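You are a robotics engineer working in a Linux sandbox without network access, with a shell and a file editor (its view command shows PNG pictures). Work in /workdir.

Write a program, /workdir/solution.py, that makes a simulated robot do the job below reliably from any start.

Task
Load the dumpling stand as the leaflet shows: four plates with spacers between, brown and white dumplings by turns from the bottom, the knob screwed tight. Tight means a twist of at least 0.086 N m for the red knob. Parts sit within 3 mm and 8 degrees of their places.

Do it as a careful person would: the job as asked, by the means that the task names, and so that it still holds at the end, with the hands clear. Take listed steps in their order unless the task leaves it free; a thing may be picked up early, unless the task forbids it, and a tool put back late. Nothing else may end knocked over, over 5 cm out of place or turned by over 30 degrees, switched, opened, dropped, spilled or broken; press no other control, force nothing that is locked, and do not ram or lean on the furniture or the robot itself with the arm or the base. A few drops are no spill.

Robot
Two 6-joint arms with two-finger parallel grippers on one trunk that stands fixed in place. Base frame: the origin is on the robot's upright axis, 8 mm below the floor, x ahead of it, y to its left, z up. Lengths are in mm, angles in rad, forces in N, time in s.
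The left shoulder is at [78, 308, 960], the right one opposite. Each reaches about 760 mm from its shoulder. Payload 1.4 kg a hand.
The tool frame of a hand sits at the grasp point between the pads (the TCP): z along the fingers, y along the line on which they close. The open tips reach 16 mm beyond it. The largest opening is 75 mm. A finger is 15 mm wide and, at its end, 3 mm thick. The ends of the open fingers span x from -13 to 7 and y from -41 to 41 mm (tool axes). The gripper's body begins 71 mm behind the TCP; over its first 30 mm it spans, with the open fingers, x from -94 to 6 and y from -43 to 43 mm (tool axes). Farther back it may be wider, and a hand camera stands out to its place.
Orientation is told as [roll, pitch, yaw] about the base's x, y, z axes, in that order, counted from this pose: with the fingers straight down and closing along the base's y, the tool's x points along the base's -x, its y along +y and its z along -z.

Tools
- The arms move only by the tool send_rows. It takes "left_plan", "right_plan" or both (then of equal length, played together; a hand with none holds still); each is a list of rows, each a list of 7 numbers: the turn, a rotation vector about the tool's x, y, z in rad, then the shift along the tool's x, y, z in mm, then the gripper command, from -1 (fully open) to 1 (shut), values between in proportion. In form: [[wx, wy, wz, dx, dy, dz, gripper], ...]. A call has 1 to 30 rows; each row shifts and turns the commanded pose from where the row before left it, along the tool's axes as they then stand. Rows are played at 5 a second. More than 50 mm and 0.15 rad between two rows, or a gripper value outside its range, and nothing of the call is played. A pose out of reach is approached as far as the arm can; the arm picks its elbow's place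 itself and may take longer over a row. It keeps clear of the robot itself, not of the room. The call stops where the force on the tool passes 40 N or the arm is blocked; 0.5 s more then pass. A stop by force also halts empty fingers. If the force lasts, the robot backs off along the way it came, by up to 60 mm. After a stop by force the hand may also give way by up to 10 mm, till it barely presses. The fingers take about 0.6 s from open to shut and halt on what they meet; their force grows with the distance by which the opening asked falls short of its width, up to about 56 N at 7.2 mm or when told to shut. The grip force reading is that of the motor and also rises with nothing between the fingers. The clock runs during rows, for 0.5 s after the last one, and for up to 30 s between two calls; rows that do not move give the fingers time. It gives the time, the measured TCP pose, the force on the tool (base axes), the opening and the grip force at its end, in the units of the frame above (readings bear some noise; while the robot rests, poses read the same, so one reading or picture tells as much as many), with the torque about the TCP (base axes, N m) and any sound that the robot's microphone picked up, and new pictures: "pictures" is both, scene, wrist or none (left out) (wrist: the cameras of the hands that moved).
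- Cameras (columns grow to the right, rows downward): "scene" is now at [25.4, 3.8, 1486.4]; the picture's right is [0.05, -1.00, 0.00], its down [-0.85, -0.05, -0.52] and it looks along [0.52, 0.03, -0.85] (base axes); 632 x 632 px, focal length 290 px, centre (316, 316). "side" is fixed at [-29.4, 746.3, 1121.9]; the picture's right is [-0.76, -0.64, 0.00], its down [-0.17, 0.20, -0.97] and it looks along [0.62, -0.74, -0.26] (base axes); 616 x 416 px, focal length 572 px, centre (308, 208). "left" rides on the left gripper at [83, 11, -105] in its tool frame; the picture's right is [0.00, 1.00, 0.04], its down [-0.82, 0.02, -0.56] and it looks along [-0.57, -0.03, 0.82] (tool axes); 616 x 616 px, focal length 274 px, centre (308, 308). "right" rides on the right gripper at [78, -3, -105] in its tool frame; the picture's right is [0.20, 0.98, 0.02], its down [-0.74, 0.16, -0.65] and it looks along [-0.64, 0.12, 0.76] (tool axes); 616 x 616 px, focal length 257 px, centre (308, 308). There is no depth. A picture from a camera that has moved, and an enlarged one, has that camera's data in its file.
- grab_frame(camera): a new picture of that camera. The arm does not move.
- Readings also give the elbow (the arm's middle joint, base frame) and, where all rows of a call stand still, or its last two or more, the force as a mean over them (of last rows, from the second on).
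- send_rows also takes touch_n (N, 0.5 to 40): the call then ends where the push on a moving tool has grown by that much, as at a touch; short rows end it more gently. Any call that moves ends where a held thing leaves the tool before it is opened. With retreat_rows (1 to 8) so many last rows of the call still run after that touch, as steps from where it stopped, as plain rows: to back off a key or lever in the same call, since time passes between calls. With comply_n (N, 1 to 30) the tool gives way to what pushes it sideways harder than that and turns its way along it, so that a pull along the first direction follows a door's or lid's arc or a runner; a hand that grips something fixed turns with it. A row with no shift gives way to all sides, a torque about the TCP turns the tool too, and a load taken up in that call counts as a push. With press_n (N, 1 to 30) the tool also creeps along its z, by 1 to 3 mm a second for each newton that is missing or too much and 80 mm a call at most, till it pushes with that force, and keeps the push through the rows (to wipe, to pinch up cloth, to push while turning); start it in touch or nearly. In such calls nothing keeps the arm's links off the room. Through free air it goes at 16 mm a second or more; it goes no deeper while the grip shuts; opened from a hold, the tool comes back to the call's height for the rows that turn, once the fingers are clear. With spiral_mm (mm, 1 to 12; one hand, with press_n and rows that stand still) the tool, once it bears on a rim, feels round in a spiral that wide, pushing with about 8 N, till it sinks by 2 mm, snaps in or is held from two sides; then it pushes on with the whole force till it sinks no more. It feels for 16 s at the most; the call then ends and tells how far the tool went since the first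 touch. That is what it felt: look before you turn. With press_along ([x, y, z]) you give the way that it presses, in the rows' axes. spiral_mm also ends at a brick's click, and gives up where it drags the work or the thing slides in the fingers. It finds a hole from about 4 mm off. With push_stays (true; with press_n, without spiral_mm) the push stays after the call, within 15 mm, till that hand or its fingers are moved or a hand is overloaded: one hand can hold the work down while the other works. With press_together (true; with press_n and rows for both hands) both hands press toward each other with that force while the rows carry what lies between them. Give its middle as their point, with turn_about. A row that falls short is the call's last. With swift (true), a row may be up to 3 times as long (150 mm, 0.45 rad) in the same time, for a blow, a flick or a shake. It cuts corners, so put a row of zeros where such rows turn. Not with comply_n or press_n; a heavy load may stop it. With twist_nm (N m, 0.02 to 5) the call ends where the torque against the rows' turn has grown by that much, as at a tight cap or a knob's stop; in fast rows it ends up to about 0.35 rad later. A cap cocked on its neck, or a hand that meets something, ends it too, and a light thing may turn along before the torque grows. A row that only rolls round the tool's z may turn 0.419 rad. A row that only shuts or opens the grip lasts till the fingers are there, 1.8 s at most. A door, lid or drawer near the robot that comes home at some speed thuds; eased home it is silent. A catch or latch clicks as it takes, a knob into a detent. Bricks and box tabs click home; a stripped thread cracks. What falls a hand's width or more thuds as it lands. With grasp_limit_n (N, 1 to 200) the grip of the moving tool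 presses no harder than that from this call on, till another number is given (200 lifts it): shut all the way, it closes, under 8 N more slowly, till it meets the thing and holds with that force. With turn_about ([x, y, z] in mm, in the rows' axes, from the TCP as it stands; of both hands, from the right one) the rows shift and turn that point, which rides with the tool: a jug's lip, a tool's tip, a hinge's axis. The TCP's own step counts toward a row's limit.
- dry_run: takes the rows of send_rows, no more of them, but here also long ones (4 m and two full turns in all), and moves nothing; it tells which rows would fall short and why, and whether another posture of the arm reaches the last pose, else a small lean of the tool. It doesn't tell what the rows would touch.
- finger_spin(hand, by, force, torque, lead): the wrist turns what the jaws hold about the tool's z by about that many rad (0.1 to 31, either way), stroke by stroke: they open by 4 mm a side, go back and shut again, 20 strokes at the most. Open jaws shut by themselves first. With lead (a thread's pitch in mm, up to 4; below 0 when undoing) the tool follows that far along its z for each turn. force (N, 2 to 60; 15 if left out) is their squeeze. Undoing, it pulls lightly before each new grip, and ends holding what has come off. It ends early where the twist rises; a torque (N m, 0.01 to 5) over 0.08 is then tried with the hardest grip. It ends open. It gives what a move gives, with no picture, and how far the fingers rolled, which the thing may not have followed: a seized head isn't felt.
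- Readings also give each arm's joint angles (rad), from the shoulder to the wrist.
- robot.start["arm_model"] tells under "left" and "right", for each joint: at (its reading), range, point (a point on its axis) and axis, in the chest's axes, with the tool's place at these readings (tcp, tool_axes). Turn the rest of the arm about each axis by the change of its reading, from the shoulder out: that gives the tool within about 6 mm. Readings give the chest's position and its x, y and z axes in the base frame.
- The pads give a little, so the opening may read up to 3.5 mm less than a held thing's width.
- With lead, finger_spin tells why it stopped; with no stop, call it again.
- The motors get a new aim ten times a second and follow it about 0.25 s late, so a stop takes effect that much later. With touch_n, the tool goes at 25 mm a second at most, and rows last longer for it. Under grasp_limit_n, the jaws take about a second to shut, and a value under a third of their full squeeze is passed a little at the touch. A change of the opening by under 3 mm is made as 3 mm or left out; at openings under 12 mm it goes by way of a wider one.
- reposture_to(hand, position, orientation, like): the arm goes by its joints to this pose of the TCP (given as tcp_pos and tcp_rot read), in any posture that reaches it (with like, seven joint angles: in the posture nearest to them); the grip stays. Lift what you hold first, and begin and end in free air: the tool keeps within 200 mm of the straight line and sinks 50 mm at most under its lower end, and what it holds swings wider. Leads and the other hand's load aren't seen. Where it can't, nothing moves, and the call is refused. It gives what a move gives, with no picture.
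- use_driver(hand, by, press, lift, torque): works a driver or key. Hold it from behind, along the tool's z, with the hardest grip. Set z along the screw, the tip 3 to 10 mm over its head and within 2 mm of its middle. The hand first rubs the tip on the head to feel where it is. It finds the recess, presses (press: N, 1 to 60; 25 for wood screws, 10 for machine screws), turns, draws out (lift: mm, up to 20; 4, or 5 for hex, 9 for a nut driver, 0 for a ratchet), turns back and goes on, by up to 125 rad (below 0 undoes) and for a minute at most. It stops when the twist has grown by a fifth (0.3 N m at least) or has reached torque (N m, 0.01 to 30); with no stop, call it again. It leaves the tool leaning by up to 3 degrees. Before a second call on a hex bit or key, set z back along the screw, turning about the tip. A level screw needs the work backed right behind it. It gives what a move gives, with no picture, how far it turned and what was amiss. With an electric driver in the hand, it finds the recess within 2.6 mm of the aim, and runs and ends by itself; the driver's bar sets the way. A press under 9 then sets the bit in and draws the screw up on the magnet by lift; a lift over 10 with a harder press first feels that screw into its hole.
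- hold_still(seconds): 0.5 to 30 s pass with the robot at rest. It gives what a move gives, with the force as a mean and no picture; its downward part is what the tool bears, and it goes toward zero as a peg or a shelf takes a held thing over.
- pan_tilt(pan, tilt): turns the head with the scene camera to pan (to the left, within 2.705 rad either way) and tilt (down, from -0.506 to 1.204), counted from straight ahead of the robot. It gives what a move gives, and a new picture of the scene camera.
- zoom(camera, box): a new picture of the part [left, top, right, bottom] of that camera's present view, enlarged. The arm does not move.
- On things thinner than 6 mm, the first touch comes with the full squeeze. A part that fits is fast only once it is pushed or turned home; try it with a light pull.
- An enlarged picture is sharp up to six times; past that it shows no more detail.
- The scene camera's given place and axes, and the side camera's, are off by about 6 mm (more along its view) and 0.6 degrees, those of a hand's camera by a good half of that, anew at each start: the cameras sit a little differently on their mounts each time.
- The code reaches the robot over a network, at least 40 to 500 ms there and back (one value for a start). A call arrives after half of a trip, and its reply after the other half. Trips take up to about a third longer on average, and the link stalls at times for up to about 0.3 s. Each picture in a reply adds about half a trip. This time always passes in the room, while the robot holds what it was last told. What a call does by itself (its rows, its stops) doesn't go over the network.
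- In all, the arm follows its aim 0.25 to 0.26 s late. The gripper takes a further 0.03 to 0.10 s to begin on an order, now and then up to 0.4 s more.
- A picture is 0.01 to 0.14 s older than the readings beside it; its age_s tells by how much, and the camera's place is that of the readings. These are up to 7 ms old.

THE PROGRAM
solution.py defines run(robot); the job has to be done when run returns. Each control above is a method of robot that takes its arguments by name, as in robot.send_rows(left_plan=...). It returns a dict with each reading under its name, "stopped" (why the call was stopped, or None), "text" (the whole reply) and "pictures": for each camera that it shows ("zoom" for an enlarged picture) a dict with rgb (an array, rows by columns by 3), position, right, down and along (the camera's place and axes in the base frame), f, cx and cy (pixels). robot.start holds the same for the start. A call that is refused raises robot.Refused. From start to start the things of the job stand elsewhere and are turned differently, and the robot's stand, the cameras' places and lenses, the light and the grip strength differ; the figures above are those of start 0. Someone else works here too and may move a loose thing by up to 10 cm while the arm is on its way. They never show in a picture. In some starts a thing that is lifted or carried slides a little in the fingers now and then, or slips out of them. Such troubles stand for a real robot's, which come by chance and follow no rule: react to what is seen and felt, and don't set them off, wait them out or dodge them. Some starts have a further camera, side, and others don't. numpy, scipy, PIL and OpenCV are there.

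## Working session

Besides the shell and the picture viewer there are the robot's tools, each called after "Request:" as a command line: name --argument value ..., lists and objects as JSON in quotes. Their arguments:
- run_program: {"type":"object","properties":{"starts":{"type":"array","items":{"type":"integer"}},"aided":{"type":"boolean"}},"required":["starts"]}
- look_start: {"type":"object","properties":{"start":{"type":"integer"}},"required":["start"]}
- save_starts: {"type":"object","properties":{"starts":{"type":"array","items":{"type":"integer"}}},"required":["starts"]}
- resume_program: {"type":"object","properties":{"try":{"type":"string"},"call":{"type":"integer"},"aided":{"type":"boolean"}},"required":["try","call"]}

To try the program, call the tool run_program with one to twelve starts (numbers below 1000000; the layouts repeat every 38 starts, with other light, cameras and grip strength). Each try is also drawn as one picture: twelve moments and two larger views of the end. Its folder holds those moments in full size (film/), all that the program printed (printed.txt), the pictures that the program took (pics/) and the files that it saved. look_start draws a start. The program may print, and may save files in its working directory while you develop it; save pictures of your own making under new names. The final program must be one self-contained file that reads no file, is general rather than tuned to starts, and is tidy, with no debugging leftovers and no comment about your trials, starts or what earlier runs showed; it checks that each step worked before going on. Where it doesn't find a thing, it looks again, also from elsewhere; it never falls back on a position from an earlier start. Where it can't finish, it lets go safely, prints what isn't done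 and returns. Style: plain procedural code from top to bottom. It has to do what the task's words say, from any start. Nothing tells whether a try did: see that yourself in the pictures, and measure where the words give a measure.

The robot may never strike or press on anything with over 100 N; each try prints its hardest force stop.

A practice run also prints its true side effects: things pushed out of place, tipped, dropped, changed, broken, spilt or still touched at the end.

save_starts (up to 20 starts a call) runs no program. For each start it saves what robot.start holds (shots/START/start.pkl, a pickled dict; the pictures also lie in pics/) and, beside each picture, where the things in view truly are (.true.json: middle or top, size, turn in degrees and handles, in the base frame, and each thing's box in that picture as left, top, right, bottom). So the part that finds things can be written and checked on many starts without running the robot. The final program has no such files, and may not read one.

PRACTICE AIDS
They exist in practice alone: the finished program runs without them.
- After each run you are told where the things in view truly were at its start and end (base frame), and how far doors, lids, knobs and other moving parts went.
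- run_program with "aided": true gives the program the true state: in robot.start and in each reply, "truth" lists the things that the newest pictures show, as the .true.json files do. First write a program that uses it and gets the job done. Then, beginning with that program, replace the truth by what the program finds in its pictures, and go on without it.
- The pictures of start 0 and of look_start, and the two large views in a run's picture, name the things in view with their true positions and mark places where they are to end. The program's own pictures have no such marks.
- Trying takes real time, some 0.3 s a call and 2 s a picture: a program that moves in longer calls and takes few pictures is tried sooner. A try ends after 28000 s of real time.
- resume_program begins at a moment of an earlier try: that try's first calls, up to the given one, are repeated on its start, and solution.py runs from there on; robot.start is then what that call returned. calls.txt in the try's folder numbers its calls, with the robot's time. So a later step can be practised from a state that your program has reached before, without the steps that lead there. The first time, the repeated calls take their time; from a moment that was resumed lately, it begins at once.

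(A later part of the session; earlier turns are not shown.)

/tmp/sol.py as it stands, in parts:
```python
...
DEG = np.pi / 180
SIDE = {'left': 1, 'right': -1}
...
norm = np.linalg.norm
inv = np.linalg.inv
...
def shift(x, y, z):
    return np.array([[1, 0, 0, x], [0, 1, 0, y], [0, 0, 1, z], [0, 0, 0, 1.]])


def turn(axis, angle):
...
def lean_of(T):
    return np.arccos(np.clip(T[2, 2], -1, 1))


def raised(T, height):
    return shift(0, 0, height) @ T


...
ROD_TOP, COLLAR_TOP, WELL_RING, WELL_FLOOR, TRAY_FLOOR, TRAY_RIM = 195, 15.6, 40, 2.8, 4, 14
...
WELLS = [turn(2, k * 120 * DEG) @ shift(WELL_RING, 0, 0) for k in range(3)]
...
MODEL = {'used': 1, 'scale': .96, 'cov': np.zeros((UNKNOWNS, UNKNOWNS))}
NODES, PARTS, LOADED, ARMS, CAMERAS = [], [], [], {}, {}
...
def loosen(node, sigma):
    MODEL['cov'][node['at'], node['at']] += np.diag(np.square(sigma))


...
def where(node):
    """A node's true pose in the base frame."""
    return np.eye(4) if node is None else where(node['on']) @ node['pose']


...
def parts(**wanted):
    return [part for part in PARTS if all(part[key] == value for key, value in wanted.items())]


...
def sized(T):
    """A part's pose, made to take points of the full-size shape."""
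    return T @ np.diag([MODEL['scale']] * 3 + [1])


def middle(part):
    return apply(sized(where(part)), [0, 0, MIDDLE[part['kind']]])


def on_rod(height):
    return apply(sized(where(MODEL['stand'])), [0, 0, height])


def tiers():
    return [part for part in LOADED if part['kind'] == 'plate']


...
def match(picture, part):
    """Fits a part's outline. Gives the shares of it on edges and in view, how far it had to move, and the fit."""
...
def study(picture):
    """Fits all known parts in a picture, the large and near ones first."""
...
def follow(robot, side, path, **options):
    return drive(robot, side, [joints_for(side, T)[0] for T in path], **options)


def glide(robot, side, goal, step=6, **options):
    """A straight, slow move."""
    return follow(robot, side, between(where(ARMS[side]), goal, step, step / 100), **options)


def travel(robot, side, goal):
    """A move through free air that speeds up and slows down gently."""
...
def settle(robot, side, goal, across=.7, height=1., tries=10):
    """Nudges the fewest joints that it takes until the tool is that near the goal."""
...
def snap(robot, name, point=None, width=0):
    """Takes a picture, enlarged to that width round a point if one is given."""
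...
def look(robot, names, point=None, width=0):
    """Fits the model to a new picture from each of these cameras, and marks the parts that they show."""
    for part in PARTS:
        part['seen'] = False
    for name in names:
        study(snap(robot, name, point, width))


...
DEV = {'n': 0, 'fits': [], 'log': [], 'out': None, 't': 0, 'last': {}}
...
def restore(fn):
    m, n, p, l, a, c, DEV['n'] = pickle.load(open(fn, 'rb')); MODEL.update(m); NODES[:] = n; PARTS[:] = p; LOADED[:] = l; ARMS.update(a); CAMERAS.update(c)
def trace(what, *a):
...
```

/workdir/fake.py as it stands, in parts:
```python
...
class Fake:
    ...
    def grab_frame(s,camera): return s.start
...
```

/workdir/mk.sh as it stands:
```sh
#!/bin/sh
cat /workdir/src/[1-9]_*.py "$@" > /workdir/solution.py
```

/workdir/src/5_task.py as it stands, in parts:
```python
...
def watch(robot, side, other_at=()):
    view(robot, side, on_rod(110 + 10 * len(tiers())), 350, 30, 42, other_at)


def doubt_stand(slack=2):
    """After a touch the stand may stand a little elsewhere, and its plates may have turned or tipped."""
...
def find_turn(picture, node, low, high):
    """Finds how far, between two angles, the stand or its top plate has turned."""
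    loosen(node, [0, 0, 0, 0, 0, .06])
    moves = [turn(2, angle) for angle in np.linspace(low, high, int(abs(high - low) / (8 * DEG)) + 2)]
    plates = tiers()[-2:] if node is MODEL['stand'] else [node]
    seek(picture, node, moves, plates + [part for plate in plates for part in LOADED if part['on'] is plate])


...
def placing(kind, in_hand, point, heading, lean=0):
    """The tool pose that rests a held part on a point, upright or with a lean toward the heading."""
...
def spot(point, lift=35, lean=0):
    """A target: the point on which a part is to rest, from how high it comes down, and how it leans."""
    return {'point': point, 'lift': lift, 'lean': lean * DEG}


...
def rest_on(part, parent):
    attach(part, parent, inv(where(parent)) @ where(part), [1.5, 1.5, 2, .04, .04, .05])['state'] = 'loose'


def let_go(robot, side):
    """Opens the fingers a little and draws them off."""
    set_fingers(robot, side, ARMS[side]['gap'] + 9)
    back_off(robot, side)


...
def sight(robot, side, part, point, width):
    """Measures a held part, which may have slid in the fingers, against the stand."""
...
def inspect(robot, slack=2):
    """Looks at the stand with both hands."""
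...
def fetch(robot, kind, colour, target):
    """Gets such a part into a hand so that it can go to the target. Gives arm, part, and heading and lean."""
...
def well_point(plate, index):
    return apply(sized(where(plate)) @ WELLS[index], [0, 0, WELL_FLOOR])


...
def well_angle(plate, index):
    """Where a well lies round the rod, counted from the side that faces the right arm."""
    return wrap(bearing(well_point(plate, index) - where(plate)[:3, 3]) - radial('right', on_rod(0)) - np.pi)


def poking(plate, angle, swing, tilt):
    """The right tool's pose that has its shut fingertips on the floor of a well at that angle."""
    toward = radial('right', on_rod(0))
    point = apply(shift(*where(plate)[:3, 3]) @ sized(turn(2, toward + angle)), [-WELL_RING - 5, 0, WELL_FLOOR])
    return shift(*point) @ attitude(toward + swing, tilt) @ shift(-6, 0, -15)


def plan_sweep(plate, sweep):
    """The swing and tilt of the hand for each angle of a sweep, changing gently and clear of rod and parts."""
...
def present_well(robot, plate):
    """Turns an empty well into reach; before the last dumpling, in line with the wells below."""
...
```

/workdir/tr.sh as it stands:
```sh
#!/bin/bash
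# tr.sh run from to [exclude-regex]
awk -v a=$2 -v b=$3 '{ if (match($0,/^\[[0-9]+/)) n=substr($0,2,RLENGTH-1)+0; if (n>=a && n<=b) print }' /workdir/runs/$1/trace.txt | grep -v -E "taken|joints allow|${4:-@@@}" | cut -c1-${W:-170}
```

```bash
cd /workdir && grep -n STEP runs/050_start53/trace.txt | cut -c1-50 | tr '\n' ' '; echo; a=$(grep "STEP 17 " runs/050_start53/trace.txt | head -1 | sed 's/^\[//; s/ .*//'); W=190 ./tr.sh 050_start53 $((a-8)) $((a+22)); a=$(grep "STEP 12 " runs/050_start20/trace.txt | head -1 | sed 's/^\[//; s/ .*//'); W=190 ./tr.sh 050_start20 $((a-8)) $((a+22))
```

```text
1:[1 1s] STEP 0 [] 7:[6 10s] STEP 0 [] 28:[26 64s] STEP 0 plate steel [] 69:[61 123s] STEP 1 dumpling brown [] 114:[116 192s] STEP 2 dumpling brown [] 191:[187 296s] STEP 3 dumpling brown [] 237:[238 359s] STEP 4 spacer black [] 295:[276 413s] STEP 5 plate steel [] 351:[310 464s] STEP 6 dumpling white [] 398:[365 529s] STEP 7 dumpling white [] 509:[457 650s] STEP 8 dumpling white [] 573:[523 730s] STEP 9 spacer black [] 637:[562 785s] STEP 10 plate steel [] 686:[593 830s] STEP 11 dumpling brown [] 735:[657 909s] STEP 12 dumpling brown [] 848:[749 1033s] STEP 13 dumpling brown [] 928:[808 1105s] STEP 13 dumpling brown [] 1020:[877 1196s] STEP 14 spacer black [] 1067:[908 1240s] STEP 15 plate steel [] 1114:[937 1281s] STEP 16 dumpling white [] 1211:[1008 1370s] STEP 17 dumpling white [] 1324:[1079 1467s] STEP 18 dumpling white [] 1427:[1150 1557s] STEP 18 dumpling white [] 1511:[1216 1644s] STEP 19 knob red [] 1557:[1257 1702s] STEP 20 0 [] 1576:[1270 1724s] STEP 20 1 [] 1595:[1283 1745s] STEP 20 2 [] 1613:[1296 1766s] STEP 20 3 [] 1630:[1310 1788s] STEP 20 4 [] 1645:[1323 1809s] STEP 20 5 [] 1662:[1336 1830s] STEP 20 6 [] 1678:[1349 1851s] STEP 20 7 [] 1694:[1363 1874s] STEP 20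 8 [] 1711:[1377 1896s] STEP 20 9 [] 1727:[1390 1917s] STEP 20 10 [] 1745:[1405 1940s] STEP 20 11 [] 1766:[1418 1961s] STEP 20 12 [] 1784:[1432 1983s] STEP 20 13 [] 1801:[1446 2005s] STEP 20 14 [] 1834:[1460 2028s] STEP 20 15 [] 1887:[1485 2058s] STEP 20 16 [] 1977:[1512 2090s] STEP 20 17 [] 2020:[1519 2100s] STEP 20 [] 
[1000 1361s] TRUTH white dumpling (564.0, -51.0, 924.0, 1, 117.0)
[1000 1361s]   drive right 1 [0 0 0 1 1 0] [-0.   0.   0.   5.  -1.7 -0. ] F [0.1, 0.1, -0.3] gap 31.20
[1001 1362s] TRUTH white dumpling (563.0, -51.0, 922.0, 1, 117.0)
[1001 1362s]   drive right 1 [ 0  0  1  0  0 -1] [-0.  -0.  -1.1  0.   0.  -4.2] F [1.9, 1.2, -0.3] gap 31.20
[1001 1362s]  settle set_in<add_part right 3 [ 0.39 -0.01 -0.03]
[1003 1364s] TRUTH steamer plate (594.0, -72.0, 913.0, 2, -122.0)
[1003 1364s] TRUTH white dumpling (561.0, -52.0, 920.0, 2, 119.0)
[1003 1364s] TRUTH black spacer (594.0, -73.0, 891.0, 1, -34.0)
[1004 1367s]   drive right 10 [ 1 -1  1  1 -1  1] [ 0.4  2.  -2.3  1.1  3.3  1.6] F [1.3, 0.6, 0.5] gap 40.40
[1005 1370s]   drive right 12 [-1  1 -1  1  1 -1] [ 2.2  0.1 -1.3 -3.7 -1.   0.4] F [-1.3, 0.8, -1.1] gap 75.20
[1006 1370s] look left inspect<set_in s=0.941 9 
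[1007 1370s] look right inspect<set_in s=0.941 9 wh14:0.54/0
[1008 1370s] axis wh13 1.39 0.59 90 -36 [570. -61. 911.]
[1008 1370s] NOTE placed True 0.99 3.33 0.53
[1008 1370s] STEP 17 dumpling white []
[1009 1374s]   drive right 12 [ 1  1 -1 -1 -1  1] [ 0.8 -0.2 -2.8 -1.3 -1.5  2.4] F [-2.5, -0.2, -0.8] gap 0.00
[1010 1374s] look left turn_plate<present_well s=0.941 6 
[1011 1374s] look right turn_plate<present_well s=0.941 7 
[1012 1377s]   drive right 7 [-1  1  1 -1 -1  1] [-0.5  0.6  4.3 -6.7  4.5 -2.2] F [0.4, 1.2, 0.6] gap 0.00
[1013 1378s] TRUTH steamer plate (595.0, -73.0, 913.0, 3, -120.0)
[1013 1378s] TRUTH white dumpling (561.0, -54.0, 922.0, 3, 121.0)
[1013 1378s] TRUTH brown dumpling (590.0, -109.0, 878.0, 0, 44.0)
[1013 1378s]   drive right 1 [ 0  1  0  0  1 -1] [-0.   0.1 -0.   0.   3.1 -0.1] F [-2.4, -0.2, 0.7] gap 0.00
[1013 1378s]  settle turn_plate<present_well right 1 [-0.11  0.35 -0.35]
[1013 1378s] NOTE drag [23, 27] [[0, 0, 0, 0, 0, 0, 0, 0, 0, 0, 0, 0, 0, 0, 0, 0, 0], [55, 55, 55, 55, 55, 55, 55, 55, 55, 55, 55, 55, 55, 55, 55, 55, 55]]
[1013 1378s] NOTE turn left -70.00 slip 0.02
[1014 1385s] TRUTH steamer plate (594.0, -72.0, 869.0, 0, 109.0)
[1014 1385s] TRUTH brown dumpling (632.0, -62.0, 878.0, 0, 104.0)
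[1014 1385s] TRUTH steamer plate (594.0, -73.0, 913.0, 4, -175.0)
[1014 1385s] TRUTH white dumpling (590.0, -34.0, 921.0, 4, 66.0)
[1014 1385s] TRUTH brown dumpling (566.0, -48.0, 878.0, 0, -74.0)
[1014 1385s] TRUTH black spacer (594.0, -73.0, 891.0, 1, -36.0)
[1014 1385s]   drive right 28 [ 1  1 -1  1 -1  1] [-0.6 -0.5  5.9 -1.   6.1 -0.7] F [-2.4, -1.1, 1.4] gap 0.00
[1015 1385s] seek pl0 [0.27 0.3  0.31 0.25 0.29 0.58 0.7  0.74 0.67 0.4 ]
[1015 1385s] look left turn_plate<present_well s=0.941 6 
[1015 1385s] NOTE turn left -70.00 slip -16.74
[1016 1392s] TRUTH steamer plate (595.0, -72.0, 869.0, 0, 107.0)
[1016 1392s] TRUTH brown dumpling (632.0, -63.0, 878.0, 0, 102.0)
[1016 1392s] TRUTH black spacer (595.0, -73.0, 847.0, 0, -9.0)
[1016 1392s] TRUTH steamer plate (594.0, -73.0, 913.0, 4, 112.0)
[1016 1392s] TRUTH white dumpling (628.0, -62.0, 835.0, 0, 133.0)
[1016 1392s] TRUTH white dumpling (630.0, -58.0, 921.0, 4, -7.0)
[1016 1392s] TRUTH black spacer (595.0, -72.0, 804.0, 0, -79.0)
[1016 1392s] TRUTH steamer plate (595.0, -72.0, 826.0, 0, 110.0)
[1016 1392s] TRUTH brown dumpling (588.0, -109.0, 878.0, 0, 41.0)
[1016 1392s] TRUTH brown dumpling (567.0, -47.0, 878.0, 0, -76.0)
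[1016 1392s] TRUTH black spacer (595.0, -72.0, 891.0, 1, -60.0)
[1016 1392s]   drive right 28 [ 1  1 -1  1 -1  1] [1.9 1.6 0.5 6.5 0.7 0.3] F [-1.6, -1.2, 0.6] gap 0.00
[1017 1392s] seek pl0 [0.24 0.23 0.21 0.23 0.24 0.23 0.31 0.4  0.46 0.58]
[1017 1392s] look left turn_plate<present_well s=0.941 6 pl0:0.69/11(-0.9 -1.1 0.6|4.3 -2.7)
[1017 1392s] NOTE turn left 2.61 slip -14.12
[1018 1394s]   drive right 5 [-1 -1  1 -1  1 -1] [ 0.3  0.8 -0.4 16.8 -8.2  2.1] F [1.7, 1.5, 1.0] gap 0.00
[1019 1394s] seek pl0 [0.67 0.68]
[1019 1394s] look left turn_plate<present_well s=0.941 6 
[1019 1394s] NOTE turn left 2.49 slip -11.64
[1020 1396s] TRUTH steamer plate (594.0, -73.0, 913.0, 4, 113.0)
[1020 1396s] TRUTH white dumpling (630.0, -57.0, 921.0, 4, -6.0)
[1020 1396s]   drive right 5 [-1 -1  1 -1  1 -1] [ 0.2 -5.6  7.5 15.9 -2.9  2. ] F [1.7, 0.8, 0.5] gap 0.00
[1021 1396s] seek pl0 [0.69 0.68]
[1021 1396s] look left turn_plate<present_well s=0.941 6 
[1021 1396s] NOTE turn left 1.69 slip -9.95
[1022 1398s] TRUTH steamer plate (594.0, -73.0, 913.0, 4, 114.0)
[1022 1398s] TRUTH white dumpling (629.0, -57.0, 921.0, 4, -5.0)
[1022 1398s]   drive right 5 [-1 -1  1 -1  1 -1] [ 0.6 -0.9  2.5 11.8 -8.1  2. ] F [0.7, 1.0, -0.1] gap 0.00
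[1023 1398s] TRUTH white dumpling (629.0, -56.0, 921.0, 4, -5.0)
[1023 1398s] seek pl0 [0.71 0.71]
[1023 1398s] look left turn_plate<present_well s=0.941 6 
[1023 1398s] NOTE turn left 0.86 slip -9.09
[1024 1401s] TRUTH steamer plate (594.0, -73.0, 912.0, 1, 113.0)
[1024 1401s] TRUTH white dumpling (630.0, -58.0, 920.0, 1, -6.0)
[1024 1401s] TRUTH black spacer (595.0, -72.0, 891.0, 0, -59.0)
[1024 1401s]   drive right 8 [-1 -1 -1  1  1 -1] [ 1.3  3.  -4.2  1.7 -1.3  1. ] F [-1.4, 1.2, -0.9] gap 0.00
[1025 1404s]   drive right 13 [-1  1 -1  1  1 -1] [-1.2 -1.5  0.7 -2.8  1.8 -2. ] F [-3.0, -0.1, -1.4] gap 74.80
[1026 1404s] look left inspect<turn_plate s=0.941 9 
[1027 1404s] look right inspect<turn_plate s=0.941 9 
[1029 1407s] PLAN 30.25 wh16 [ 641. -287.  766.] right [ 1. 40.] [572. -60. 899.] 0.00
[1030 1411s]   drive right 16 [-1  1 -1 -1 -1  1] [ 3.3  0.7  2.9  3.6 -6.8 -3.2] F [0.1, 0.2, -0.1] gap 46.80
[691 1007s] TRUTH brown dumpling (533.0, -86.0, 875.0, 1, 117.0)
[691 1007s]   drive right 1 [ 0  0  0  0 -1  1] [ 0.   0.   0.  -0.  -3.3  2.5] F [-1.1, 0.0, -1.3] gap 31.40
[691 1007s]  settle set_in<add_part right 2 [-0.16  0.13  0.66]
[693 1009s] TRUTH steamer plate (563.0, -111.0, 867.0, 3, 113.0)
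[693 1009s] TRUTH brown dumpling (531.0, -86.0, 873.0, 3, 119.0)
[693 1009s] TRUTH black spacer (563.0, -111.0, 844.0, 1, 179.0)
[694 1012s]   drive right 10 [ 1 -1  1  1 -1  1] [-1.4  0.1 10.  -9.4  2.9  0. ] F [1.2, 1.5, 0.4] gap 40.50
[695 1016s]   drive right 13 [-1  1 -1  1  1 -1] [-0.3 -1.  -0.5 -0.3  1.3 -4.1] F [-1.6, 0.0, -0.8] gap 75.00
[696 1018s]   drive left 5 [-1  1 -1  1  1  1] [ -2.2   6.6 -17.5  18.8   9.   -1.2] F [0.6, -0.7, 0.1] gap 75.00
[697 1018s] look left inspect<set_in s=0.955 12 
[698 1018s] look right inspect<set_in s=0.955 8 
[699 1018s] axis br6 1.24 0.54 30 84 [538. -87. 869.]
[699 1018s] NOTE placed True 1.44 3.23 0.59
[699 1018s] STEP 12 dumpling brown []
[700 1022s]   drive right 12 [ 1  1 -1 -1 -1  1] [  3.1   2.4   2.6 -10.1  -5.8   4.8] F [-1.1, 0.1, 0.2] gap 0.00
[701 1022s] look left turn_plate<present_well s=0.955 8 
[702 1022s] look right turn_plate<present_well s=0.955 6 
[703 1026s]   drive right 7 [ 1  1  1 -1 -1  1] [ 0.4  2.   1.2  0.7 -1.4  2.7] F [-0.5, 0.3, -0.2] gap 0.00
[704 1027s] TRUTH steamer plate (563.0, -111.0, 866.0, 1, 113.0)
[704 1027s] TRUTH brown dumpling (532.0, -86.0, 875.0, 1, 119.0)
[704 1027s]   drive right 1 [0 1 0 0 0 0] [ 0.   1.6 -0.   0.  -0.  -0. ] F [-0.7, 0.3, 1.0] gap 0.00
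[704 1027s]  settle turn_plate<present_well right 1 [-0.36  0.14 -1.11]
[704 1027s] NOTE drag [20, 24] [[0, 0, 0, 0, 0, 0, 0, 0, 0, 0, 0, 0, 0, 0, 0, 0, 0], [55, 55, 55, 55, 55, 55, 55, 55, 55, 55, 55, 55, 55, 55, 55, 55, 55]]
[704 1027s] NOTE turn left -70.00 slip -0.02
[705 1033s] TRUTH steamer plate (563.0, -111.0, 867.0, 3, 65.0)
[705 1033s] TRUTH brown dumpling (559.0, -71.0, 875.0, 3, 71.0)
[705 1033s] TRUTH black spacer (563.0, -110.0, 844.0, 1, 160.0)
[705 1033s] TRUTH steamer plate (562.0, -111.0, 822.0, 0, 107.0)
[705 1033s] TRUTH white dumpling (599.0, -98.0, 831.0, 0, -82.0)
[705 1033s] TRUTH white dumpling (553.0, -148.0, 831.0, 0, 138.0)
[705 1033s] TRUTH black spacer (563.0, -110.0, 800.0, 0, -19.0)
[705 1033s]   drive right 28 [ 1  1 -1  1 -1  1] [ 3.6 -1.2  2.8  4.3  4.2  0.2] F [-0.9, -1.2, 1.1] gap 0.00
[706 1033s] seek pl3 [0.27 0.26 0.21 0.24 0.54 0.65 0.7  0.61 0.52 0.32]
[706 1033s] look left turn_plate<present_well s=0.955 5 
[706 1033s] NOTE turn left -70.00 slip -22.04
[707 1040s] TRUTH steamer plate (563.0, -111.0, 867.0, 4, -11.0)
[707 1040s] TRUTH brown dumpling (601.0, -98.0, 875.0, 4, -5.0)
[707 1040s] TRUTH black spacer (563.0, -111.0, 844.0, 0, 153.0)
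[707 1040s] TRUTH steamer plate (563.0, -111.0, 822.0, 0, 106.0)
[707 1040s] TRUTH white dumpling (599.0, -99.0, 831.0, 0, -83.0)
[707 1040s] TRUTH white dumpling (552.0, -148.0, 831.0, 0, 136.0)
[707 1040s] TRUTH black spacer (563.0, -111.0, 800.0, 0, -20.0)
[707 1040s]   drive right 28 [ 1  1 -1  1 -1  1] [2.4 0.2 3.5 3.1 5.9 6.3] F [-1.5, -0.9, 1.2] gap 0.00
[708 1040s] seek pl3 [0.24 0.25 0.14 0.21 0.21 0.25 0.28 0.35 0.54 0.57]
[708 1040s] look left turn_plate<present_well s=0.955 4 pl3:0.65/9(0.8 0.3 -0.1|3.8 -6.5)
[708 1040s] NOTE turn left 0.38 slip -15.53
[709 1043s] TRUTH steamer plate (563.0, -111.0, 866.0, 1, -13.0)
[709 1043s] TRUTH brown dumpling (601.0, -100.0, 875.0, 1, -7.0)
[709 1043s]   drive right 8 [-1 -1 -1  1  1 -1] [ 1.9  0.7 -3.4  0.8 -2.1  0.1] F [0.2, -0.4, -1.4] gap 0.00
[710 1047s] TRUTH steamer plate (563.0, -111.0, 866.0, 2, -14.0)
[710 1047s] TRUTH brown dumpling (601.0, -98.0, 874.0, 2, -9.0)
[710 1047s] TRUTH black spacer (563.0, -111.0, 844.0, 1, 154.0)
[710 1047s] TRUTH white dumpling (599.0, -98.0, 831.0, 0, -83.0)
[710 1047s] TRUTH white dumpling (552.0, -146.0, 831.0, 0, 136.0)
[710 1047s] TRUTH brown dumpling (600.0, -100.0, 787.0, 0, -35.0)
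[710 1047s] TRUTH brown dumpling (553.0, -147.0, 787.0, 0, -57.0)
[710 1047s]   drive right 14 [-1  1 -1  1  1 -1] [-3.9 -2.5 -2.2 -0.1  4.7 -1.9] F [-0.9, 1.2, -0.7] gap 75.00
[711 1047s] look left inspect<turn_plate s=0.955 12 pl3:0.67/9(0.2 -0.5 0.6|3.8 -1.8)
[712 1047s] look right inspect<turn_plate s=0.955 8 
[714 1049s] PLAN 29.94 br9 [ 561. -494.  765.] right [-21.  45.] [541. -85. 858.] 0.00
[715 1055s]   drive right 20 [-1  1 -1 -1 -1  1] [-0.3  3.6 -8.1  7.5 -2.7  1. ] F [-2.1, 1.0, 0.7] gap 46.90
[716 1055s] look right behold<pick s=0.955 3 
[717 1057s]   drive right 5 [-1  1 -1 -1 -1  0] [ 1.5  3.1 -1.4  1.2 -1.1 -0. ] F [-2.4, 0.4, 0.4] gap 46.90
[717 1057s]  settle pick<fetch right 0 [ 0.04  0.6  -1.1 ]
[718 1059s]   drive right 6 [ 1  1 -1 -1 -1 -1] [-1.2 -0.8  1.2 -1.3  3.   1.1] F [-2.5, 0.0, 0.0] gap 46.90
[719 1059s] look right behold<pick s=0.955 2 
[720 1060s]   drive right 1 [ 0  1  0 -1 -1  1] [ 7.2 -3.5  0.   4.4  0.1 -4.3] F [-2.0, 0.7, 1.7] gap 46.90
[721 1061s]   drive right 1 [ 0  0  0  0  1 -1] [-0.   0.   0.  -0.  -1.7 -1.4] F [-0.9, 0.8, -0.1] gap 46.90
[721 1061s]  settle pick<fetch right 2 [-0.74 -0.66  0.28]
```

```bash
cd /workdir && grep "STEP [1-4] " runs/050_start26/trace.txt; cat > /tmp/x.py <<'E'
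import glob
RESUME='/workdir/runs/050_start26/c%04d.pkl' % [int(l[1:].split()[0]) for l in open('/workdir/runs/050_start26/trace.txt') if 'STEP 3 ' in l][0]
def load(robot):
    plate = tiers()[-1]
    index = present_well(robot, plate)
    for off in ((3.5,0),(-5,0),(0,4),(0,-6),(-3,0)):
        side, part, hold = fetch(robot, 'dumpling', 'brown', spot(well_point(plate, index)))
        def goal(height):
            return placing('dumpling', part['pose'], well_point(plate, index) + [*off, height], *hold)
        travel(robot, side, goal(35))
        sight(robot, side, part, well_point(plate, index), 200)
        glide(robot, side, goal(8), 4)
        sight(robot, side, part, well_point(plate, index), 200)
        settle(robot, side, goal(max(1.8, norm(off) - 1)), .6, .9)
        rest_on(part, plate)
        part['pose'] = shift(*part['pose'][:2, 3], WELL_FLOOR)
        let_go(robot, side)
        inspect(robot)
        inspect(robot)
        r = robot.grab_frame(camera='scene')
        print(off, (where(part)[:3,3] - well_point(plate, index)).round(2), round(lean_of(part['pose']) / DEG, 1), [(t['centre'], t['tilt']) for t in DEV['log'][-2][2]['truth'] if norm(np.array(t['centre'])[:2] - on_rod(0)[:2]) < 60 and 'stand' not in t['name']])
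E
./mk.sh /tmp/x.py
```

```text
[84 155s] STEP 1 dumpling brown []
[153 245s] STEP 2 dumpling brown []
[223 350s] STEP 3 dumpling brown []
[296 441s] STEP 4 spacer black []
```

Request:
resume_program --try "050_start26" --call 223 --aided true

```text
start 26: the program ran to its end; ended at 735 s after 322 calls; force stops 0; side effects: none; picture: runs/051_start26/film.png
truly, at the start (base frame, mm): stand foot middle [539.0, 118.0, 833.0], turned -84.0 degrees; steamer plate middle [557.0, 322.0, 753.0], turned -110.0 degrees; brown dumpling middle [630.0, -219.0, 763.0], turned 70.0 degrees; brown dumpling middle [572.0, -243.0, 763.0], turned 8.0 degrees; brown dumpling middle [515.0, -252.0, 763.0], turned 64.0 degrees; black spacer middle [416.0, 169.0, 752.0], turned -106.0 degrees; steamer plate middle [509.0, 466.0, 753.0], turned 53.0 degrees; white dumpling middle [606.0, -97.0, 763.0], turned -41.0 degrees; white dumpling middle [560.0, -117.0, 763.0], turned -43.0 degrees; white dumpling middle [504.0, -130.0, 763.0], turned 172.0 degrees; black spacer middle [435.0, 114.0, 752.0], turned -168.0 degrees; steamer plate middle [394.0, 272.0, 753.0], turned 125.0 degrees; brown dumpling middle [634.0, -159.0, 763.0], turned -4.0 degrees; brown dumpling middle [572.0, -183.0, 763.0], turned -51.0 degrees; brown dumpling middle [496.0, -182.0, 763.0], turned 143.0 degrees; black spacer middle [483.0, 49.0, 752.0], turned 45.0 degrees
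truly, at the end (base frame, mm): stand foot middle [544.0, 124.0, 833.0], turned -84.0 degrees; steamer plate middle [557.0, 322.0, 753.0], turned -110.0 degrees; brown dumpling middle [630.0, -219.0, 763.0], turned 70.0 degrees; brown dumpling middle [547.0, 87.0, 779.0], turned 56.0 degrees; brown dumpling middle [574.0, 147.0, 779.0], turned -48.0 degrees; black spacer middle [416.0, 169.0, 752.0], turned -106.0 degrees; steamer plate middle [509.0, 466.0, 753.0], turned 53.0 degrees; white dumpling middle [606.0, -97.0, 763.0], turned -41.0 degrees; white dumpling middle [560.0, -117.0, 763.0], turned -43.0 degrees; white dumpling middle [504.0, -130.0, 763.0], turned 172.0 degrees; black spacer middle [435.0, 114.0, 752.0], turned -168.0 degrees; steamer plate middle [544.0, 123.0, 770.0], turned 8.0 degrees; brown dumpling middle [634.0, -160.0, 763.0], turned -4.0 degrees; brown dumpling middle [509.0, 137.0, 779.0], turned -50.0 degrees; brown dumpling middle [496.0, -182.0, 763.0], turned 143.0 degrees; black spacer middle [483.0, 49.0, 752.0], turned 45.0 degrees
(3.5, 0) [3.19 0.57 0.64] 0.4 [([553.0, 87.0, 779.0], 0), ([573.0, 148.0, 779.0], 0), ([544.0, 124.0, 770.0], 0), ([509.0, 137.0, 779.0], 0)]
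(-5, 0) [-3.3  -0.74  0.72] 0.3 [([546.0, 86.0, 779.0], 0), ([574.0, 147.0, 779.0], 0), ([544.0, 123.0, 770.0], 0), ([509.0, 138.0, 779.0], 0)]
(0, 4) [-0.24  3.1   0.75] 0.3 [([549.0, 89.0, 779.0], 0), ([574.0, 147.0, 779.0], 0), ([544.0, 123.0, 770.0], 0), ([509.0, 138.0, 779.0], 0)]
(0, -6) [ 0.28 -3.64  0.75] 0.6 [([549.0, 83.0, 779.0], 1), ([574.0, 147.0, 779.0], 0), ([544.0, 124.0, 770.0], 0), ([509.0, 138.0, 779.0], 0)]
(-3, 0) [-2.45  0.42  0.79] 0.5 [([547.0, 87.0, 779.0], 0), ([574.0, 147.0, 779.0], 0), ([544.0, 123.0, 770.0], 0), ([509.0, 137.0, 779.0], 0)]
```

```bash
cd /workdir && cat > rel.py <<'E'
import sys,glob,re; sys.path.insert(0,'/tmp')
from sol import *
R=[]
for d in sorted(sum((glob.glob(f'runs/{p}*') for p in sys.argv[1:]),[])):
    res=None
    for l in open(d+'/trace.txt'):
        m=re.search(r'settle (?:set_in|seat)\S* (\w+) (\d+) \[(.*)\]',l)
        if m: res=np.array(m[3].split(),float); na=int(m[2])
        m=re.search(r'NOTE hold \S+ \[(.*)\] tilt (\S+)',l)
        if m: h=float(m[1].split()[0])*DEG
        m=re.search(r'TRUTH \w+ dumpling \((.*)\)',l)
        m=re.match(r'\[(\d+) \d+s\] STEP (\d+) \w',l)
        if m and res is not None:
            restore(d+'/c%04d.pkl'%int(m[1]))
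            p=([q for q in parts(kind='dumpling',state='loose') if q['on'] is tiers()[-1]] or LOADED)[-1]
            if p['kind']=='dumpling':
                e=min((where(p)[:3,3]-well_point(p['on'],i) for i in range(3)),key=norm)
                k=len(LOADED)-(p['state']=='placed')
                Rz=turn(2,-h)[:3,:3]
                R.append([k//5,k%5,na,*(Rz@-res),*(Rz@e)[:2],lean_of(where(p['on']))/DEG])
            res=None
R=np.array(R)
for name,s in (('first t0',(R[:,1]==1)&(R[:,0]==0)),('first',(R[:,1]==1)&(R[:,0]>0)),('2nd',R[:,1]==2),('3rd',R[:,1]==3)):
    A=R[s]; D=A[:,6:8]-A[:,3:5]
    print(name,len(A),'res',A[:,3:6].mean(0),A[:,3:6].std(0),'final',A[:,6:8].mean(0),A[:,6:8].std(0),'diff',D.mean(0),D.std(0),'corr z',np.corrcoef(A[:,5],D[:,0])[0,1].round(2))
r=np.hypot(*R[:,6:8].T); print([(t,(r>t).mean().round(3)) for t in (1,1.2,1.4,1.6,2)])
for lo,hi in((-3,-.6),(-.6,0),(0,.6),(.6,3)):
    s=(R[:,5]>lo)&(R[:,5]<=hi); print(lo,s.sum(),(R[s,6:8]-R[s,3:5]).std(0))
for n in range(5):
    s=np.minimum(R[:,2],4)==n; print(n,s.sum(),(R[s,6:8]-R[s,3:5]).std(0))
E
python3 rel.py 044 050 2>/dev/null
```

```text
first t0 24 res [0.04 0.03 0.02] [0.24 0.3  0.61] final [-0.05 -0.2 ] [0.63 0.5 ] diff [-0.09 -0.23] [0.58 0.43] corr z -0.05
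first 69 res [-0.04 -0.03 -0.02] [0.3  0.26 0.58] final [-0.37  0.17] [0.54 0.5 ] diff [-0.33  0.2 ] [0.42 0.4 ] corr z 0.02
2nd 97 res [0.03 0.05 0.1 ] [0.37 0.33 0.47] final [-0.06  0.07] [0.64 0.62] diff [-0.09  0.03] [0.55 0.54] corr z -0.02
3rd 93 res [-0.03 -0.06  0.09] [0.34 0.24 0.56] final [-0.22  0.28] [0.67 0.46] diff [-0.19  0.34] [0.52 0.42] corr z 0.06
[(1, np.float64(0.23)), (1.2, np.float64(0.131)), (1.4, np.float64(0.099)), (1.6, np.float64(0.039)), (2, np.float64(0.025))]
-3 36 [0.52 0.45]
-0.6 95 [0.56 0.47]
0 94 [0.47 0.51]
0.6 58 [0.55 0.51]
0 0 [nan nan]
1 67 [0.44 0.31]
2 105 [0.51 0.53]
3 56 [0.58 0.56]
4 55 [0.52 0.54]
```

```bash
cd /workdir && cat > /tmp/x.py <<'E'
RESUME='/workdir/runs/050_start53/c1008.pkl'
def measure(robot, names=SIDE):
    p = LOADED[-1]
    for _ in range(2):
        doubt_stand(); loosen(p, [1.5,1.5,0,0,0,0])
        look(robot, names, middle(tiers()[-1]), 200)
    return (inv(sized(np.eye(4))@WELLS[p['well']])@p['pose'])[:2,3]*MODEL['scale']
def turn_x(robot, plate, index, goal, slow):
    angle = well_angle(plate, index)
    sweep = np.linspace(*sorted([angle, goal]), int(abs(goal - angle) / (8 * DEG)) + 2)
    holds = plan_sweep(plate, sweep)
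    def pose(at, height=0):
        return raised(poking(plate, at, *(np.interp(at, sweep, column) for column in holds.T)), height)
    out = [measure(robot)]
    watch(robot, 'left', [pose(at, height) for at in sweep for height in (0, 50)])
    ARMS['right']['grip'] = 1
    travel(robot, 'right', pose(angle, 40))
    look(robot, SIDE, middle(plate), 200)
    glide(robot, 'right', pose(angle, 5), 5)
    settle(robot, 'right', pose(angle, 2), 2, 1.2)
    for _ in range(2):
        left = np.clip(goal - well_angle(plate, index), -70 * DEG, 70 * DEG)
        arc = np.linspace(angle, angle + left, int(abs(left) / (3 * DEG)) + 3)
        follow(robot, 'right', [pose(at) for at in np.r_[angle, angle, arc]], learn=0, push=.8)
        angle += left
        doubt_stand()
        picture = snap(robot, 'left', middle(plate), 200)
        find_turn(picture, plate, 0, left)
        study(picture)
        out.append(measure(robot))
    if slow: glide(robot, 'right', raised(where(ARMS['right']), 10), .5)
    glide(robot, 'right', raised(where(ARMS['right']), 45 - 10 * slow))
    inspect(robot)
    out.append(measure(robot))
    print(slow, *np.round(out, 1))
def load(robot):
    plate = tiers()[-1]
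    index = min([i for i in range(3) if i != LOADED[-1]['well']], key=lambda i: abs(well_angle(plate, i)))
    for k in range(8):
        turn_x(robot, plate, index, (-60, 60)[k % 2] * DEG, k >= 4)
E
./mk.sh /tmp/x.py
```

```text
(no output)
```

Request:
resume_program --try "050_start53" --call 1008 --aided true

```text
start 53: the program ran to its end; ended at 1665 s after 245 calls; force stops 0; side effects: none; picture: runs/052_start53/film.png
truly, at the start (base frame, mm): stand foot middle [594.0, -73.0, 846.0], turned 86.0 degrees; steamer plate middle [620.0, 110.0, 765.0], turned -101.0 degrees; brown dumpling middle [638.0, -412.0, 776.0], turned -132.0 degrees; brown dumpling middle [572.0, -405.0, 776.0], turned -171.0 degrees; brown dumpling middle [514.0, -425.0, 776.0], turned -148.0 degrees; black spacer middle [473.0, -22.0, 764.0], turned 22.0 degrees; steamer plate middle [594.0, 281.0, 765.0], turned -157.0 degrees; white dumpling middle [634.0, -277.0, 776.0], turned -130.0 degrees; white dumpling middle [574.0, -282.0, 776.0], turned -109.0 degrees; white dumpling middle [507.0, -286.0, 776.0], turned 101.0 degrees; black spacer middle [493.0, -79.0, 764.0], turned -67.0 degrees; steamer plate middle [466.0, 114.0, 765.0], turned -71.0 degrees; brown dumpling middle [620.0, -346.0, 776.0], turned -22.0 degrees; brown dumpling middle [573.0, -340.0, 776.0], turned -86.0 degrees; brown dumpling middle [505.0, -339.0, 776.0], turned -112.0 degrees; black spacer middle [493.0, -130.0, 764.0], turned 1.0 degrees
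truly, at the end (base frame, mm): stand foot middle [594.0, -73.0, 846.0], turned 86.0 degrees; steamer plate middle [595.0, -73.0, 869.0], turned 109.0 degrees; brown dumpling middle [564.0, -51.0, 791.0], turned -93.0 degrees; brown dumpling middle [589.0, -110.0, 791.0], turned -90.0 degrees; brown dumpling middle [632.0, -62.0, 878.0], turned 104.0 degrees; black spacer middle [595.0, -73.0, 847.0], turned -7.0 degrees; steamer plate middle [594.0, -72.0, 912.0], turned -119.0 degrees; white dumpling middle [634.0, -277.0, 776.0], turned -130.0 degrees; white dumpling middle [628.0, -61.0, 835.0], turned 134.0 degrees; white dumpling middle [560.0, -57.0, 921.0], turned 123.0 degrees; black spacer middle [595.0, -72.0, 804.0], turned -78.0 degrees; steamer plate middle [595.0, -73.0, 826.0], turned 111.0 degrees; brown dumpling middle [589.0, -110.0, 878.0], turned 43.0 degrees; brown dumpling middle [567.0, -49.0, 878.0], turned -74.0 degrees; brown dumpling middle [629.0, -58.0, 791.0], turned 124.0 degrees; black spacer middle [595.0, -73.0, 891.0], turned -33.0 degrees
False [0.9 0.1] [0.8 0.2] [ 1.  -0.1] [1. 0.]
False [1. 0.] [1.2 0.6] [0.9 0.4] [0.7 0.5]
False [0.7 0.5] [0.4 0.6] [0.7 0.6] [0.6 0.7]
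False [0.6 0.7] [0.8 1.5] [0.7 0.8] [0.4 1. ]
True [0.4 1. ] [-0.1  1.1] [0.3 1.1] [0.3 1.3]
True [0.3 1.2] [0.4 1.7] [-0.3  2. ] [0.  1.9]
True [0.  1.9] [-0.4  1.9] [-0.1  1.8] [-0.1  2. ]
True [-0.1  2. ] [-0.1  2.3] [-1.   2.6] [-0.2  2.3]
```

```bash
cd /workdir && python3 - <<'E'
import glob,re,numpy as np
Q=[]
for d in sorted(glob.glob('runs/044*')+glob.glob('runs/050*')):
    top=None; pend=None; cur=[]
    for l in open(d+'/trace.txt'):
        m=re.search(r'PLAN \S+ (pl\d)',l)
        if m: top=m[1]
        if 'sight<set_in' in l:
            m=re.search(top+r':([\d.]+)/(\d+)',l); cur.append(float(m[1]) if m else .9)
            if len(cur)==2:
                Q.append(cur)
                if max(cur)<.55 or min(cur)<.35: print(d[5:],l[:12],cur)
                cur=[]
print(len(Q),(np.array(Q)<.55).mean(0))
E
```

```text
050_start22 [809 1195s]  [0.37, 0.44]
050_start22 [812 1198s]  [0.51, 0.25]
050_start53 [1201 1629s] [0.46, 0.51]
572 [0.00874126 0.00874126]
```

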